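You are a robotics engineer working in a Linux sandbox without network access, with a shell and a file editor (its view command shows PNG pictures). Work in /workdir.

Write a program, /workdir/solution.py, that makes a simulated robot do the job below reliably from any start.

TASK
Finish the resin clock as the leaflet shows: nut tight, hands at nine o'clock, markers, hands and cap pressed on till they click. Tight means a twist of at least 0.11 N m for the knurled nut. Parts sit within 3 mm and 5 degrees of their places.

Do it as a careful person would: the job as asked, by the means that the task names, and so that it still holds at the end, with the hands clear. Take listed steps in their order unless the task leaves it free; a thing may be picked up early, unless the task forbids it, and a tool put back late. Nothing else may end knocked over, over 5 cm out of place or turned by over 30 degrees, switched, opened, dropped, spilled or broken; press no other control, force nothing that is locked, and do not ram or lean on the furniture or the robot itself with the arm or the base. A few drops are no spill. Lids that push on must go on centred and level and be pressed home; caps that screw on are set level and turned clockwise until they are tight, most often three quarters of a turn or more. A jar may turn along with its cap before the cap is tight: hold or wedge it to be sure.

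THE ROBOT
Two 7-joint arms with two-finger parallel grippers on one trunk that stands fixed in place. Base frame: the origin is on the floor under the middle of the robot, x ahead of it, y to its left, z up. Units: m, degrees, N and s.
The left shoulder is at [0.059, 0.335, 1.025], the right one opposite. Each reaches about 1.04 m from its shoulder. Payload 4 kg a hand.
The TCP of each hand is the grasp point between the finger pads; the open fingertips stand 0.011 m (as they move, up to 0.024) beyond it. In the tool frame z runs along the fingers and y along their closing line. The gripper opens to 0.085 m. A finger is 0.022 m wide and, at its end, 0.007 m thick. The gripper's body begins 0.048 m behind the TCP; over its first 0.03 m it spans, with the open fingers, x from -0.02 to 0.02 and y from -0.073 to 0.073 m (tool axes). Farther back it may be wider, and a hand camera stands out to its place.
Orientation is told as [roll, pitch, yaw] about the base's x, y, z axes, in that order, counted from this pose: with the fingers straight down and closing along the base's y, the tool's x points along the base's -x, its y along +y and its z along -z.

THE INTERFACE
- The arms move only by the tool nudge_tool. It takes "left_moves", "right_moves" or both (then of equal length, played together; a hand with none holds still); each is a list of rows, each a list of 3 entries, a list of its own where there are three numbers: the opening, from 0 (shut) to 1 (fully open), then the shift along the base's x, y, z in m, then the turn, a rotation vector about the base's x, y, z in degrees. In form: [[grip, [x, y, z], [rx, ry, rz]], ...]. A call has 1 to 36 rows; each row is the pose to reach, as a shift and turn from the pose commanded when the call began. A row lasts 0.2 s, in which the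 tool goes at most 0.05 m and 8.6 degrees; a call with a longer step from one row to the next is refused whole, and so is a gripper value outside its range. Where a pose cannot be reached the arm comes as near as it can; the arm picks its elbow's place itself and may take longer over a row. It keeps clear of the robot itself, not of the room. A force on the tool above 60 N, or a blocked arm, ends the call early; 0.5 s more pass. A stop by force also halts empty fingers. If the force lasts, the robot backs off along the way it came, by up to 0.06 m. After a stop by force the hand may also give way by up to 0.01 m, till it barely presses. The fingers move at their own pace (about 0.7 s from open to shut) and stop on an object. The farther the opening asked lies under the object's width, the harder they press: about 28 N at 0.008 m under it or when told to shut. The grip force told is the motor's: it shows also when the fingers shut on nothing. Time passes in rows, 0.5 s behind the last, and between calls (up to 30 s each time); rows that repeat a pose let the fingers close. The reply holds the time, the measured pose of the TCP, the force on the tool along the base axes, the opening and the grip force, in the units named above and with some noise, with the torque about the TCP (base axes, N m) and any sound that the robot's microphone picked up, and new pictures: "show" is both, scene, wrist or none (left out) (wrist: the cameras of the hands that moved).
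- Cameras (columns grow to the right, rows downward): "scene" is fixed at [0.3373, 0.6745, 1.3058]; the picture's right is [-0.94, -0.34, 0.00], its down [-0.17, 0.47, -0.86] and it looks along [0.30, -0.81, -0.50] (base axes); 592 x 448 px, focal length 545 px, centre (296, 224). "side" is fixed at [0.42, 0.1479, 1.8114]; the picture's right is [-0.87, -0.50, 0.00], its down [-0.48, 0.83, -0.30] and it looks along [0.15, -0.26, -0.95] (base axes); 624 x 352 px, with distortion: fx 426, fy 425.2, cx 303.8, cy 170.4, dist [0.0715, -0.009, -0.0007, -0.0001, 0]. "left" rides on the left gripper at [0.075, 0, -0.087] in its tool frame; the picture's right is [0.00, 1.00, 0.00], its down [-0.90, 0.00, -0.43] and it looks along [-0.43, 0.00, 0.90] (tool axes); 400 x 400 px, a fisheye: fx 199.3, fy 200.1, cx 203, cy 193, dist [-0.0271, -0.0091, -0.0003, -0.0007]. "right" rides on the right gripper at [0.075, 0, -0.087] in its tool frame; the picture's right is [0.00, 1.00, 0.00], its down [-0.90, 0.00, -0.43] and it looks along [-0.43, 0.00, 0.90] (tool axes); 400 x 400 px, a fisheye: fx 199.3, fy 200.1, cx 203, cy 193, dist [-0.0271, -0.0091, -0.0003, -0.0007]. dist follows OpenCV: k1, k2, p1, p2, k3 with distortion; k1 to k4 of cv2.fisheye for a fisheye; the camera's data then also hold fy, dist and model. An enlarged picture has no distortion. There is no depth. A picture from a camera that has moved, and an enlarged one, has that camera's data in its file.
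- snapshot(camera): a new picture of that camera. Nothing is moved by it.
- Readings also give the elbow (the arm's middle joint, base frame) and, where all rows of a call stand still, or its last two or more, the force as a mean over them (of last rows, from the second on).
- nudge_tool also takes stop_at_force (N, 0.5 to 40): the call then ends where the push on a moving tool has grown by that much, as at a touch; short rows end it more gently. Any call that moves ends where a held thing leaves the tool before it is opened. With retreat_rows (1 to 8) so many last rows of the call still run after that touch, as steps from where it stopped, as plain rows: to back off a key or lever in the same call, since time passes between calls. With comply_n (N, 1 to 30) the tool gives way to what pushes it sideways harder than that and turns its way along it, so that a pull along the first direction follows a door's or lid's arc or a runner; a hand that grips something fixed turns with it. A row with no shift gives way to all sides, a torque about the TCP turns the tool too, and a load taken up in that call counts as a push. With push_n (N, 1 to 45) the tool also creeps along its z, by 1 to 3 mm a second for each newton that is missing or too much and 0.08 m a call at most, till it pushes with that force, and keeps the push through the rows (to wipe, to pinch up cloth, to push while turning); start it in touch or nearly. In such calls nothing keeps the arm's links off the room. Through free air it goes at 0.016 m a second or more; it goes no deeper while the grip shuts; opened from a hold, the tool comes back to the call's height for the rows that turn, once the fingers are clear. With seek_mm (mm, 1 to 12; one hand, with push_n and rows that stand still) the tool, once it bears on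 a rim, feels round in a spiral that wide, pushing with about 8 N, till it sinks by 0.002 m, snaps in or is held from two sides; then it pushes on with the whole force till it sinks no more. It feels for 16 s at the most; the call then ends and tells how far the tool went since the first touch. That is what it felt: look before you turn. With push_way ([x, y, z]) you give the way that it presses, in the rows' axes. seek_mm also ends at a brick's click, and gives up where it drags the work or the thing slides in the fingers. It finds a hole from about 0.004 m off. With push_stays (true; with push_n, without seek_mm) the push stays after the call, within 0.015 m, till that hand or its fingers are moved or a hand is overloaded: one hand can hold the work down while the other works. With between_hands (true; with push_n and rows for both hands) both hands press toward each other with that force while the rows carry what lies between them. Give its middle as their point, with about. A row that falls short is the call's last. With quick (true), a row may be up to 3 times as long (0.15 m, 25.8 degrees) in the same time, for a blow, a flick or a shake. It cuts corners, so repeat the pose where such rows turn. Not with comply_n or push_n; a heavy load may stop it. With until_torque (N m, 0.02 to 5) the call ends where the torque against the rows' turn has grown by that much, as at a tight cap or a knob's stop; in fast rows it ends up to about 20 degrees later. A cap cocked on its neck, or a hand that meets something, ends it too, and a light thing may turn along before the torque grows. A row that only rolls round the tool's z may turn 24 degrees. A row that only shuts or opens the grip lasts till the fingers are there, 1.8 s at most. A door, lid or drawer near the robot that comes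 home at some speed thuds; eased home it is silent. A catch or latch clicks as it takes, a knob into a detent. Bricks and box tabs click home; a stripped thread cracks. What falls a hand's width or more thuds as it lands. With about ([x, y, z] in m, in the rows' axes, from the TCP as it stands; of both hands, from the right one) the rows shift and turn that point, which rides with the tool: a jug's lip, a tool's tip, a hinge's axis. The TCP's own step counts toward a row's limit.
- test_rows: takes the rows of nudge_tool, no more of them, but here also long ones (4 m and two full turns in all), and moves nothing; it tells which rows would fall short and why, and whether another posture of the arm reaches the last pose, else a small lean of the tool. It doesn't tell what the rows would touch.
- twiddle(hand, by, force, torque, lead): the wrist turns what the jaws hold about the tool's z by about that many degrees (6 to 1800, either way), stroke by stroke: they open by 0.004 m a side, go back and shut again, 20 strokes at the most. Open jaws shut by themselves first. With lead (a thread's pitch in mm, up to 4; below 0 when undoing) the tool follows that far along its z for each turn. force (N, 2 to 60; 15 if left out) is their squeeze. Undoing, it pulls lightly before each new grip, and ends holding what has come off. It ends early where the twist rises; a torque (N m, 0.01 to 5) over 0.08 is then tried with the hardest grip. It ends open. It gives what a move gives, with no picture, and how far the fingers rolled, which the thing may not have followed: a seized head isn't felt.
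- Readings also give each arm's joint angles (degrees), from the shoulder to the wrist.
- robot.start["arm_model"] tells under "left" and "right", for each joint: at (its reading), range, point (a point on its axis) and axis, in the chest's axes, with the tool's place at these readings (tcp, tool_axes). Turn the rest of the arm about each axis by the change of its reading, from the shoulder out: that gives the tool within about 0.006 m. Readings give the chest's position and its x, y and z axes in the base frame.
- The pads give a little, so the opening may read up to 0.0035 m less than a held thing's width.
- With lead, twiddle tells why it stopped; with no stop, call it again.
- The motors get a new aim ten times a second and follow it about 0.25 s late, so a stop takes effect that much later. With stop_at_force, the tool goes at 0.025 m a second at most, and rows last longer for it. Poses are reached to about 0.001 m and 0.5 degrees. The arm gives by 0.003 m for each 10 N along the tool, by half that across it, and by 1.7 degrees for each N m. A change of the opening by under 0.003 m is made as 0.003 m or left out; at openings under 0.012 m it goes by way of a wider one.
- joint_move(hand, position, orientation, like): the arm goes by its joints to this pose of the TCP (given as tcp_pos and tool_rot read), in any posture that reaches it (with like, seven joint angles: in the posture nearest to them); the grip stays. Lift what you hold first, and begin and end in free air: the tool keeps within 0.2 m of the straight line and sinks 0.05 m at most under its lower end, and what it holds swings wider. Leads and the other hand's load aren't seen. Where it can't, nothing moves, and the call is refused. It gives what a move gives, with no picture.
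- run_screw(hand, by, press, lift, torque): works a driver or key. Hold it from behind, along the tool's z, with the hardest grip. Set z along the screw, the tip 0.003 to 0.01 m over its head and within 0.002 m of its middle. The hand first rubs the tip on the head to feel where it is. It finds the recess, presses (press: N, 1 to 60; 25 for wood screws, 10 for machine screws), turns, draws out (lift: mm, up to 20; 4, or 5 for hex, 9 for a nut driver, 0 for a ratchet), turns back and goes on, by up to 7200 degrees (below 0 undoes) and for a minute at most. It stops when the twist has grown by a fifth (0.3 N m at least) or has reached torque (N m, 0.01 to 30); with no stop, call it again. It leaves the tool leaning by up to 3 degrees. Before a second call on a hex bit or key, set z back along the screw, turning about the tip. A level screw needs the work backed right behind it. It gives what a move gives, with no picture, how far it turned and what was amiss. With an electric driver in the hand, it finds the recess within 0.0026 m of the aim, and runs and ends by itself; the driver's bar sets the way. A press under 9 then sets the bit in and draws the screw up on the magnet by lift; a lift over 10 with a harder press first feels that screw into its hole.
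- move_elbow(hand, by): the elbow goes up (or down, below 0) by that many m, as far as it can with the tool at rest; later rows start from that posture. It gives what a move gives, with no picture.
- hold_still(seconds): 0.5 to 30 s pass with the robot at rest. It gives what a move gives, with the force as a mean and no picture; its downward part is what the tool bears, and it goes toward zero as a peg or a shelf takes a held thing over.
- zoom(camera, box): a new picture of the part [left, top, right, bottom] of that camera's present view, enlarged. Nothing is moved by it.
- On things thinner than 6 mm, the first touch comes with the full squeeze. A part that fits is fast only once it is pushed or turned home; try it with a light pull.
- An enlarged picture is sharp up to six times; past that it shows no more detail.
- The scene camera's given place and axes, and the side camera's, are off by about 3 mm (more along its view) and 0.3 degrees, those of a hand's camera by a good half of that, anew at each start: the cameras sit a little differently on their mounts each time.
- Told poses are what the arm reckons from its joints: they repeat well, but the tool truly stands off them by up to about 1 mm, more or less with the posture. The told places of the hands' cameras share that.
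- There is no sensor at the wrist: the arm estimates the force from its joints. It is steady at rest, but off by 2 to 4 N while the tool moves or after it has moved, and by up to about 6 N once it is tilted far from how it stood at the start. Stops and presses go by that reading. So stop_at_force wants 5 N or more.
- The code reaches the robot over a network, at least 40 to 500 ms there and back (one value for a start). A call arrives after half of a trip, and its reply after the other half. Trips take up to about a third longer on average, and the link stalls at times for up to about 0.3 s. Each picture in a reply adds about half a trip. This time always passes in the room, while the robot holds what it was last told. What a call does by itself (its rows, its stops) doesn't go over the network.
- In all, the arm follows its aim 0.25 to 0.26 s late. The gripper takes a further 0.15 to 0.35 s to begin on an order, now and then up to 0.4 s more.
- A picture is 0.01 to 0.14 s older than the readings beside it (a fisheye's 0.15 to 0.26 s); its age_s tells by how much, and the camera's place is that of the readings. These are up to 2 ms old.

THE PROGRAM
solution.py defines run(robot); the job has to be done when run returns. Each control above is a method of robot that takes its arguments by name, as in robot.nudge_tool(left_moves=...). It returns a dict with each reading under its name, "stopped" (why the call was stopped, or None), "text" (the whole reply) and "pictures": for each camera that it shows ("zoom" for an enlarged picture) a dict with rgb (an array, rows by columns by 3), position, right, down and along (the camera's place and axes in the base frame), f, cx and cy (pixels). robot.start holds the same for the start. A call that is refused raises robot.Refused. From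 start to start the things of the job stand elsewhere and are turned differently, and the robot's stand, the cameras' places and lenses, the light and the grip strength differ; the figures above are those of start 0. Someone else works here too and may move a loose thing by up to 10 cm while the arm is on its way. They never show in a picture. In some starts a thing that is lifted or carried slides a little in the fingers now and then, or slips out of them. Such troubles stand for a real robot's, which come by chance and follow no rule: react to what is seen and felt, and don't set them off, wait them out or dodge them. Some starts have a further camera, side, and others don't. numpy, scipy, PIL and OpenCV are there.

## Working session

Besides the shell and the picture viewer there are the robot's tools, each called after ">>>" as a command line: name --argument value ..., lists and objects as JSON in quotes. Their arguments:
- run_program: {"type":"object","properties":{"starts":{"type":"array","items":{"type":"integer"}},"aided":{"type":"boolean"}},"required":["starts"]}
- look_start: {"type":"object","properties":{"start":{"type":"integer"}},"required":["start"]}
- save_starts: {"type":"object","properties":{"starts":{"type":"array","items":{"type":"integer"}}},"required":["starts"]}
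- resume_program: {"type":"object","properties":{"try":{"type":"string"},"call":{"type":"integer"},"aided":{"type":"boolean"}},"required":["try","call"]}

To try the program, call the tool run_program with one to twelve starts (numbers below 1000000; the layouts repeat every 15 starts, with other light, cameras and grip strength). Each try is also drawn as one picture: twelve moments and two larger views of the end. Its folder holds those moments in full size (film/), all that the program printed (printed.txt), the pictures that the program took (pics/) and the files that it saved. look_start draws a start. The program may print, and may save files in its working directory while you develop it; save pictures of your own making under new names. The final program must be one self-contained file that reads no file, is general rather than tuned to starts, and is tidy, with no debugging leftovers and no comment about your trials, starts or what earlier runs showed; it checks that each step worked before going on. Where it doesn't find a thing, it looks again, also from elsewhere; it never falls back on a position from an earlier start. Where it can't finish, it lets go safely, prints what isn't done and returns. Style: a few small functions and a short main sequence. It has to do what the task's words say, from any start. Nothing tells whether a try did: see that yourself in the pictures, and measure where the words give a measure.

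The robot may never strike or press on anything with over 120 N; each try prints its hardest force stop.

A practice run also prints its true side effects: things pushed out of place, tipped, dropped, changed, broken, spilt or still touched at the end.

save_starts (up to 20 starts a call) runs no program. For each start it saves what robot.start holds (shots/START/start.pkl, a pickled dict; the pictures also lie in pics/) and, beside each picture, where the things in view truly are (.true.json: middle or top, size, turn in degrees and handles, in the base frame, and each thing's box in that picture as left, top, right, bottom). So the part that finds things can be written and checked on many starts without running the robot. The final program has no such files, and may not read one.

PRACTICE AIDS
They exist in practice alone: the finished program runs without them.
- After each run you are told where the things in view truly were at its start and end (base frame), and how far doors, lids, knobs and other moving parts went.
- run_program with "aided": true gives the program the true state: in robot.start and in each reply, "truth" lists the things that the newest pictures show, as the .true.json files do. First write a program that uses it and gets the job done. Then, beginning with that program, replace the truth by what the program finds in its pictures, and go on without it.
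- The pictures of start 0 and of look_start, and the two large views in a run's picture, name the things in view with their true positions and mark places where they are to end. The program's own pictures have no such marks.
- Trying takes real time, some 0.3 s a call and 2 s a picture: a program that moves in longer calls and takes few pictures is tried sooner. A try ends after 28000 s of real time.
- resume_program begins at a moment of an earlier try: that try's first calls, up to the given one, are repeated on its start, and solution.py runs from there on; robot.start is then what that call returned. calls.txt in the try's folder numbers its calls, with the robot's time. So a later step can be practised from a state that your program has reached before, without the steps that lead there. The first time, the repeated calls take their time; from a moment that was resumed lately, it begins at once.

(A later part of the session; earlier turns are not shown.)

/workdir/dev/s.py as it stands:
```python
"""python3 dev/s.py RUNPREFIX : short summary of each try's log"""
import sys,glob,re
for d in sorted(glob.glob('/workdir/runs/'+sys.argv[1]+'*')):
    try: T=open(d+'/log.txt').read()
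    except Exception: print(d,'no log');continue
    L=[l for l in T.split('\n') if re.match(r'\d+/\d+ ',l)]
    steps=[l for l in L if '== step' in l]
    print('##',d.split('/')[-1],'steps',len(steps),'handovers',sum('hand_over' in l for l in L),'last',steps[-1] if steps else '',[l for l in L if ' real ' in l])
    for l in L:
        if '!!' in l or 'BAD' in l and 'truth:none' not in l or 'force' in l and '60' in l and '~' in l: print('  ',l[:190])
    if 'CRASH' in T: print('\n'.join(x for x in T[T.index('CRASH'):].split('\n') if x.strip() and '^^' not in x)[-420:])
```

>>> run_program --starts '[25,26,28,31,32,35]' --aided true

```text
start 25: the program ran to its end; ended at 1632 s after 848 calls; force stops 0; side effects: none; picture: runs/028_start25/film.png
truly, at the start (base frame, m): centre disc middle [0.785, 0.08, 0.762], turned -90.0 degrees; brass washer middle [0.785, 0.15, 0.761], turned -90.0 degrees; brass marker middle [0.66, -0.481, 0.762], turned -78.0 degrees; brass marker middle [0.575, -0.415, 0.762], turned 169.0 degrees; brass marker middle [0.59, -0.379, 0.762], turned 2.0 degrees; brass marker middle [0.56, -0.283, 0.762], turned -173.0 degrees; white marker middle [0.695, 0.075, 0.765], turned -90.0 degrees; white marker middle [0.695, 0.125, 0.765], turned -90.0 degrees; white marker middle [0.722, 0.179, 0.759], turned -76.0 degrees; white marker middle [0.695, 0.225, 0.765], turned -90.0 degrees; white marker middle [0.569, 0.015, 0.759], turned -159.0 degrees; white marker middle [0.656, 0.107, 0.759], turned -74.0 degrees; white marker middle [0.563, 0.149, 0.759], turned 78.0 degrees; white marker middle [0.66, 0.23, 0.759], turned 135.0 degrees; knurled nut middle [0.732, 0.216, 0.756], turned -13.0 degrees; hour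 hand middle [0.705, -0.374, 0.763], turned 90.0 degrees
truly, at the end (base frame, m): centre disc middle [0.731, -0.13, 0.776], turned -107.0 degrees; brass washer middle [0.73, -0.13, 0.78], turned -108.0 degrees; brass marker middle [0.73, -0.022, 0.776], turned -108.0 degrees; brass marker middle [0.838, -0.13, 0.776], turned 157.0 degrees; brass marker middle [0.622, -0.13, 0.776], turned 26.0 degrees; brass marker middle [0.73, -0.238, 0.776], turned -171.0 degrees; white marker middle [0.784, -0.036, 0.775], turned -95.0 degrees; white marker middle [0.636, -0.076, 0.775], turned -107.0 degrees; white marker middle [0.636, -0.184, 0.775], turned 81.0 degrees; white marker middle [0.676, -0.036, 0.775], turned -111.0 degrees; white marker middle [0.823, -0.184, 0.775], turned 84.0 degrees; white marker middle [0.823, -0.076, 0.775], turned -171.0 degrees; white marker middle [0.784, -0.223, 0.775], turned 123.0 degrees; white marker middle [0.676, -0.223, 0.775], turned 129.0 degrees; knurled nut middle [0.73, -0.13, 0.785], turned -57.0 degrees; hour hand middle [0.73, -0.108, 0.793], turned -90.0 degrees

start 26: the program ran to its end; ended at 2143 s after 1028 calls; force stops 0; side effects: none; picture: runs/028_start26/film.png
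truly, at the start (base frame, m): centre disc middle [0.785, 0.08, 0.762], turned -90.0 degrees; brass washer middle [0.785, 0.15, 0.761], turned -90.0 degrees; brass marker middle [0.589, -0.567, 0.75], turned -117.0 degrees; brass marker middle [0.63, -0.435, 0.766], turned -90.0 degrees; brass marker middle [0.583, -0.395, 0.762], turned 111.0 degrees; brass marker middle [0.554, -0.299, 0.762], turned -50.0 degrees; white marker middle [0.695, 0.075, 0.765], turned -90.0 degrees; white marker middle [0.695, 0.125, 0.765], turned -90.0 degrees; white marker middle [0.695, 0.175, 0.765], turned -90.0 degrees; white marker middle [0.657, 0.316, 0.749], turned 148.0 degrees; white marker middle [0.594, 0.074, 0.759], turned 160.0 degrees; white marker middle [0.534, 0.113, 0.747], turned -83.0 degrees; white marker middle [0.54, 0.191, 0.749], turned 53.0 degrees; white marker middle [0.654, 0.193, 0.759], turned 19.0 degrees; knurled nut middle [0.736, 0.213, 0.756], turned -151.0 degrees; hour hand middle [0.705, -0.374, 0.763], turned 90.0 degrees
truly, at the end (base frame, m): centre disc middle [0.731, -0.13, 0.776], turned -107.0 degrees; brass washer middle [0.73, -0.13, 0.78], turned -102.0 degrees; brass marker middle [0.73, -0.022, 0.776], turned 142.0 degrees; brass marker middle [0.622, -0.13, 0.776], turned -61.0 degrees; brass marker middle [0.838, -0.13, 0.776], turned 132.0 degrees; brass marker middle [0.73, -0.238, 0.776], turned -45.0 degrees; white marker middle [0.784, -0.036, 0.775], turned -95.0 degrees; white marker middle [0.637, -0.076, 0.775], turned -107.0 degrees; white marker middle [0.676, -0.036, 0.775], turned -108.0 degrees; white marker middle [0.824, -0.076, 0.775], turned -73.0 degrees; white marker middle [0.676, -0.223, 0.775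], turned 105.0 degrees; white marker middle [0.784, -0.223, 0.775], turned 113.0 degrees; white marker middle [0.824, -0.184, 0.775], turned 26.0 degrees; white marker middle [0.637, -0.184, 0.775], turned 175.0 degrees; knurled nut middle [0.73, -0.13, 0.785], turned 164.0 degrees; hour hand middle [0.73, -0.108, 0.793], turned -90.0 degrees

start 28: the program ran to its end; ended at 2327 s after 1248 calls; force stops 0; side effects: none; picture: runs/028_start28/film.png
truly, at the start (base frame, m): 
truly, at the end (base frame, m): centre disc middle [0.731, -0.13, 0.776], turned -107.0 degrees; brass washer middle [0.763, 0.086, 0.758], turned -105.0 degrees; brass marker middle [0.622, -0.13, 0.776], turned -49.0 degrees; brass marker middle [0.73, -0.022, 0.776], turned 72.0 degrees; brass marker middle [0.838, -0.13, 0.776], turned -44.0 degrees; brass marker middle [0.73, -0.238, 0.776], turned 31.0 degrees; white marker middle [0.676, -0.036, 0.776], turned -99.0 degrees; white marker middle [0.637, -0.076, 0.775], turned 65.0 degrees; white marker middle [0.784, -0.036, 0.775], turned 100.0 degrees; white marker middle [0.824, -0.076, 0.775], turned 65.0 degrees; white marker middle [0.676, -0.223, 0.775], turned 101.0 degrees; white marker middle [0.637, -0.184, 0.775], turned 59.0 degrees; white marker middle [0.824, -0.184, 0.775], turned 84.0 degrees; white marker middle [0.784, -0.223, 0.775], turned 81.0 degrees; knurled nut middle [0.774, 0.246, 0.756], turned 133.0 degrees; hour hand middle [0.705, -0.374, 0.763], turned 90.0 degrees

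start 31: the program ran to its end; ended at 1547 s after 775 calls; force stops 0; side effects: none; picture: runs/028_start31/film.png
truly, at the start (base frame, m): centre disc middle [0.785, 0.08, 0.762], turned -90.0 degrees; brass washer middle [0.785, 0.15, 0.761], turned -90.0 degrees; brass marker middle [0.641, -0.553, 0.75], turned 177.0 degrees; brass marker middle [0.589, -0.451, 0.762], turned 115.0 degrees; brass marker middle [0.562, -0.379, 0.762], turned -127.0 degrees; brass marker middle [0.563, -0.319, 0.762], turned 143.0 degrees; white marker middle [0.695, 0.075, 0.765], turned -90.0 degrees; white marker middle [0.716, 0.109, 0.759], turned 68.0 degrees; white marker middle [0.747, 0.159, 0.759], turned -8.0 degrees; white marker middle [0.723, 0.236, 0.759], turned -154.0 degrees; white marker middle [0.65, 0.051, 0.759], turned 63.0 degrees; white marker middle [0.583, 0.093, 0.759], turned 23.0 degrees; white marker middle [0.657, 0.193, 0.759], turned -137.0 degrees; white marker middle [0.63, 0.225, 0.765], turned -90.0 degrees; knurled nut middle [0.765, 0.212, 0.756], turned 146.0 degrees; hour hand middle [0.705, -0.374, 0.763], turned 90.0 degrees
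truly, at the end (base frame, m): centre disc middle [0.73, -0.129, 0.776], turned -154.0 degrees; brass washer middle [0.72, -0.013, 0.775], turned -66.0 degrees; brass marker middle [0.641, -0.553, 0.75], turned 177.0 degrees; brass marker middle [0.589, -0.451, 0.762], turned 115.0 degrees; brass marker middle [0.562, -0.379, 0.762], turned -127.0 degrees; brass marker middle [0.563, -0.319, 0.762], turned 143.0 degrees; white marker middle [0.695, 0.075, 0.765], turned -90.0 degrees; white marker middle [0.719, 0.108, 0.759], turned -16.0 degrees; white marker middle [0.747, 0.162, 0.759], turned 76.0 degrees; white marker middle [0.724, 0.233, 0.759], turned -69.0 degrees; white marker middle [0.653, 0.05, 0.759], turned -21.0 degrees; white marker middle [0.585, 0.09, 0.759], turned -61.0 degrees; white marker middle [0.659, 0.19, 0.759], turned -53.0 degrees; white marker middle [0.63, 0.225, 0.765], turned -90.0 degrees; knurled nut middle [0.718, -0.007, 0.78], turned 88.0 degrees; hour hand middle [0.73, -0.108, 0.793], turned -90.0 degrees

start 32: the program ran to its end; ended at 1453 s after 727 calls; force stops 0; side effects: none; picture: runs/028_start32/film.png
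truly, at the start (base frame, m): centre disc middle [0.785, 0.08, 0.762], turned -90.0 degrees; brass washer middle [0.785, 0.15, 0.761], turned -90.0 degrees; brass marker middle [0.591, -0.491, 0.762], turned 67.0 degrees; brass marker middle [0.578, -0.441, 0.762], turned -34.0 degrees; brass marker middle [0.506, -0.368, 0.75], turned 167.0 degrees; brass marker middle [0.575, -0.325, 0.762], turned -131.0 degrees; white marker middle [0.695, 0.075, 0.765], turned -90.0 degrees; white marker middle [0.722, 0.145, 0.759], turned 170.0 degrees; white marker middle [0.695, 0.175, 0.765], turned -90.0 degrees; white marker middle [0.661, 0.284, 0.749], turned -40.0 degrees; white marker middle [0.584, 0.058, 0.759], turned -162.0 degrees; white marker middle [0.562, 0.115, 0.759], turned 155.0 degrees; white marker middle [0.63, 0.175, 0.765], turned -90.0 degrees; white marker middle [0.574, 0.295, 0.747], turned 129.0 degrees; knurled nut middle [0.745, 0.193, 0.756], turned 90.0 degrees; hour hand middle [0.705, -0.374, 0.763], turned 90.0 degrees
truly, at the end (base frame, m): centre disc middle [0.729, -0.13, 0.776], turned -107.0 degrees; brass washer middle [0.763, 0.093, 0.757], turned -89.0 degrees; brass marker middle [0.591, -0.491, 0.762], turned 67.0 degrees; brass marker middle [0.578, -0.441, 0.762], turned -34.0 degrees; brass marker middle [0.506, -0.368, 0.75], turned 167.0 degrees; brass marker middle [0.575, -0.325, 0.762], turned -131.0 degrees; white marker middle [0.695, 0.075, 0.765], turned -90.0 degrees; white marker middle [0.723, 0.148, 0.759], turned 86.0 degrees; white marker middle [0.695, 0.175, 0.765], turned -90.0 degrees; white marker middle [0.661, 0.284, 0.749], turned -40.0 degrees; white marker middle [0.584, 0.055, 0.759],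 turned -77.0 degrees; white marker middle [0.563, 0.118, 0.759], turned 71.0 degrees; white marker middle [0.63, 0.175, 0.765], turned -90.0 degrees; white marker middle [0.574, 0.295, 0.747], turned 129.0 degrees; knurled nut middle [0.729, -0.13, 0.783], turned 131.0 degrees; hour hand middle [0.711, -0.279, 0.755], turned 174.0 degrees

start 35: the program ran to its end; ended at 1633 s after 831 calls; force stops 0; side effects: none; picture: runs/028_start35/film.png
truly, at the start (base frame, m): centre disc middle [0.785, 0.13, 0.762], turned -90.0 degrees; brass washer middle [0.785, 0.2, 0.761], turned -90.0 degrees; brass marker middle [0.563, -0.498, 0.75], turned -176.0 degrees; brass marker middle [0.653, -0.383, 0.762], turned -170.0 degrees; brass marker middle [0.604, -0.277, 0.762], turned 83.0 degrees; brass marker middle [0.531, -0.239, 0.75], turned -135.0 degrees; white marker middle [0.695, 0.125, 0.765], turned -90.0 degrees; white marker middle [0.695, 0.175, 0.765], turned -90.0 degrees; white marker middle [0.749, 0.242, 0.759], turned 2.0 degrees; white marker middle [0.759, 0.305, 0.759], turned 101.0 degrees; white marker middle [0.572, 0.128, 0.759], turned -66.0 degrees; white marker middle [0.592, 0.194, 0.759], turned -117.0 degrees; white marker middle [0.66, 0.24, 0.759], turned 0.0 degrees; white marker middle [0.61, 0.345, 0.749], turned -24.0 degrees; knurled nut middle [0.751, 0.39, 0.744], turned 20.0 degrees; hour hand middle [0.705, -0.324, 0.763], turned 90.0 degrees
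truly, at the end (base frame, m): centre disc middle [0.73, -0.079, 0.776], turned -108.0 degrees; brass washer middle [0.73, -0.08, 0.78], turned -104.0 degrees; brass marker middle [0.563, -0.498, 0.75], turned -176.0 degrees; brass marker middle [0.653, -0.383, 0.762], turned -170.0 degrees; brass marker middle [0.604, -0.277, 0.762], turned 83.0 degrees; brass marker middle [0.531, -0.239, 0.75], turned -135.0 degrees; white marker middle [0.695, 0.125, 0.765], turned -90.0 degrees; white marker middle [0.695, 0.175, 0.765], turned -90.0 degrees; white marker middle [0.758, 0.237, 0.759], turned -86.0 degrees; white marker middle [0.762, 0.305, 0.759], turned 16.0 degrees; white marker middle [0.575, 0.129, 0.759], turned 18.0 degrees; white marker middle [0.595, 0.192, 0.759], turned -33.0 degrees; white marker middle [0.66, 0.237, 0.759], turned -84.0 degrees; white marker middle [0.61, 0.345, 0.749], turned -24.0 degrees; knurled nut middle [0.73, -0.08, 0.785], turned -19.0 degrees; hour hand middle [0.705, -0.226, 0.76], turned 170.0 degrees
```

```bash
cd /workdir; python3 dev/s.py 028_start2 | sed 's/; the commanded pose.*//'; grep -h "press 26" runs/028_start2[568]/log.txt | awk '{print $5,$6}' | tr '\n' ';'; echo; grep -h -A2 "mate tries" runs/028_start25/log.txt | cut -c1-120 | head -40
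```

```text
## 028_start25 steps 18 handovers 6 last 818/1584 == step cap 1 ['848/1632 real 1822 s, cpu 93, rss 317']
   538/908 !! white marker: the white marker has moved; trying again
   818/1584   relocate minute hand [ 729.6 -129.6  796.6]U m0.65 yaw-0.3 shift [-0.4  0.5  0.0] turn 0.0 truth:knurled nut err[-0.4  0.4 15.1] tilt0 BAD
   847/1629 !! The clock is finished.
## 028_start26 steps 18 handovers 7 last 998/2087 == step cap 1 ['1028/2143 real 2200 s, cpu 119, rss 317']
   517/987 !! white marker: stopped in row 8 (left hand): the held thing left the tool
   721/1373 !! white marker: the white marker could not be brought into a pose to be taken; trying again
   919/1944 !! minute hand: stopped in row 9 (right hand): the held thing left the tool
   933/1969 !! minute hand: the fingers hold 0 mm instead of 18; trying again
   988/2070   relocate minute hand [ 730.2 -129.5  797.0]U m0.59 yaw9.0 shift [-0.4  0.0  0.0] turn 0.0 truth:knurled nut err[ 0.2  0.5 15.5] tilt0 BAD
   998/2087   relocate minute hand [ 730.1 -129.6  797.0]U m0.60 yaw0.4 shift [-0.5 -0.1  0.0] turn 0.0 truth:knurled nut err[ 0.1  0.4 15.5] tilt0 BAD
   1027/2139 !! The clock is finished.
## 028_start28 steps 14 handovers 11 last 928/1792 == step washer 1 ['1248/2326 real 2083 s, cpu 193, rss 317']
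   526/1023 !! white marker: the white marker has slid too far in the fingers; trying again
   797/1543 !! white marker: the white marker could not be brought into a pose to be taken; trying again
   937/1807 !! washer: stopped in row 5 (left hand): the held thing left the tool
   945/1818 identify [764.8  91.7] None truth:brass washer err[1.8 5.7 1.8] tilt23 BAD
   950/1828 identify [732.5 -45.4] None truth:brass marker err[  2.5 -23.4   5.8] tilt0 BAD
   954/1834 identify [749.3 -10.9] None truth:brass marker err[19.3 11.1  5.8] tilt0 BAD
   958/1840 identify [732.5 -45.4] None truth:brass marker err[  2.5 -23.4   5.8] tilt0 BAD
   969/1860 identify [767.0  83.3] None truth:brass washer err[ 4.0 -2.7  1.8] tilt23 BAD
   973/1865 identify [762.0  87.3] None truth:brass washer err[-1.0  1.3  1.8] tilt23 BAD
   979/1875 identify [761.3  79.3] None truth:brass washer err[-1.7 -6.7  1.8] tilt23 BAD
   1004/1915 identify [749.2 -13.0] None truth:brass marker err[19.2  9.0  5.8] tilt0 BAD
   1022/1948 identify [ 731.9 -214.8] None truth:brass marker err[ 1.9 23.2  5.8] tilt0 BAD
   1026/1954 identify [ 732.8 -214.8] None truth:brass marker err[ 2.8 23.2  5.8] tilt0 BAD
   1059/2009 identify [766.3  90.3] None truth:brass washer err[3.3 4.3 1.8] tilt23 BAD
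   1063/2015 identify [763.3  80.3] None truth:brass washer err[ 0.3 -5.7  1.8] tilt23 BAD
   1083/2052 identify [766.9  83.1] None truth:brass washer err[ 3.9 -2.9  1.8] tilt23 BAD
   1087/2058 identify [762.9  88.1] None truth:brass washer err[-0.1  2.1  1.8] tilt23 BAD
   1112/2102 identify [745.7 -11.2] None truth:brass marker err[15.7 10.8  5.8] tilt0 BAD
   1127/2128 identify [754.9  90.7] None truth:brass washer err[-8.1  4.7  1.8] tilt23 BAD
   1142/2154 identify [ 731.4 -214.9] None truth:brass marker err[ 1.4 23.1  5.8] tilt0 BAD
   1146/2161 identify [ 832.7 -114.5] None truth:brass marker err[-5.3 15.5  5.8] tilt0 BAD
   1150/2167 identify [ 683.1 -209.3] None truth:white marker err[ 7.1 13.7  6.8] tilt0 BAD
   1155/2176 identify [ 851.3 -112.6] None truth:brass marker err[13.3 17.4  5.8] tilt0 BAD
   1161/2186 identify [ 727.3 -214.4] None truth:brass marker err[-2.7 23.6  5.8] tilt0 BAD
   1165/2192 identify [ 730.1 -214.4] None truth:brass marker err[ 0.1 23.6  5.8] tilt0 BAD
   1247/2323 !! Stopped: no washer was found. Not fitted: washer, nut, hour hand, minute hand, cap.
0.3 clicked;0.2 clicked;0.2 clicked;-0.0 clicked;-0.6 clicked;-0.4 clicked;-0.3 clicked;-0.1 clicked;-0.3 clicked;-0.3 clicked;-0.2 clicked;-0.3 clicked;0.5 clicked;0.3 clicked;0.2 clicked;0.1 clicked;0.1 clicked;0.2 clicked;-0.1 clicked;-0.5 clicked;-0.5 clicked;-0.7 clicked;-0.3 clicked;-0.3 clicked;-0.3 clicked;-0.4 clicked;-0.3 clicked;0.5 clicked;0.0 ;0.2 clicked;0.0 clicked;-0.1 clicked;-0.1 clicked;0.0 clicked;-0.6 clicked;-0.5 clicked;-0.3 clicked;-0.4 clicked;-0.7 clicked;-0.6 clicked;-0.5 clicked;-0.8 clicked;
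175/285   mate tries 1 at [-0.0  0.4  6.0] lean 16
182/297     ~ nudge_tool heard: snap
184/300   press 26 excess 0.3 clicked
--
202/329   mate tries 1 at [0.2 0.7 5.8] lean 18
209/342     ~ nudge_tool heard: snap
211/344   press 26 excess 0.2 clicked
--
229/373   mate tries 1 at [-0.4 -0.4  5.5] lean 17
236/385     ~ nudge_tool heard: snap
238/388   press 26 excess 0.2 clicked
--
283/469   mate tries 1 at [-0.0  0.3  5.8] lean 16
284/470     ~ nudge_tool heard: snap
292/484   press 26 excess -0.0 clicked
--
311/514   mate tries 1 at [-0.4 -0.1  5.7] lean 15
312/515     ~ nudge_tool heard: snap
320/528   press 26 excess -0.6 clicked
--
339/557   mate tries 1 at [-0.5 -0.5  5.6] lean 15
340/559     ~ nudge_tool heard: snap
348/572   press 26 excess -0.4 clicked
--
369/602   mate tries 1 at [ 0.2 -0.0  6.4] lean 21
370/604     ~ nudge_tool heard: snap
378/617   press 26 excess -0.3 clicked
--
410/678   mate tries 1 at [ 0.3 -0.5  5.6] lean 13
411/679     ~ nudge_tool heard: snap
419/692   press 26 excess -0.1 clicked
--
451/753   mate tries 1 at [ 0.4 -0.0  6.1] lean 13
452/754     ~ nudge_tool heard: snap
460/767   press 26 excess -0.3 clicked
--
508/857   mate tries 1 at [ 0.6 -0.4  5.8] lean 14
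509/859     ~ nudge_tool heard: snap
517/872   press 26 excess -0.3 clicked
--
```

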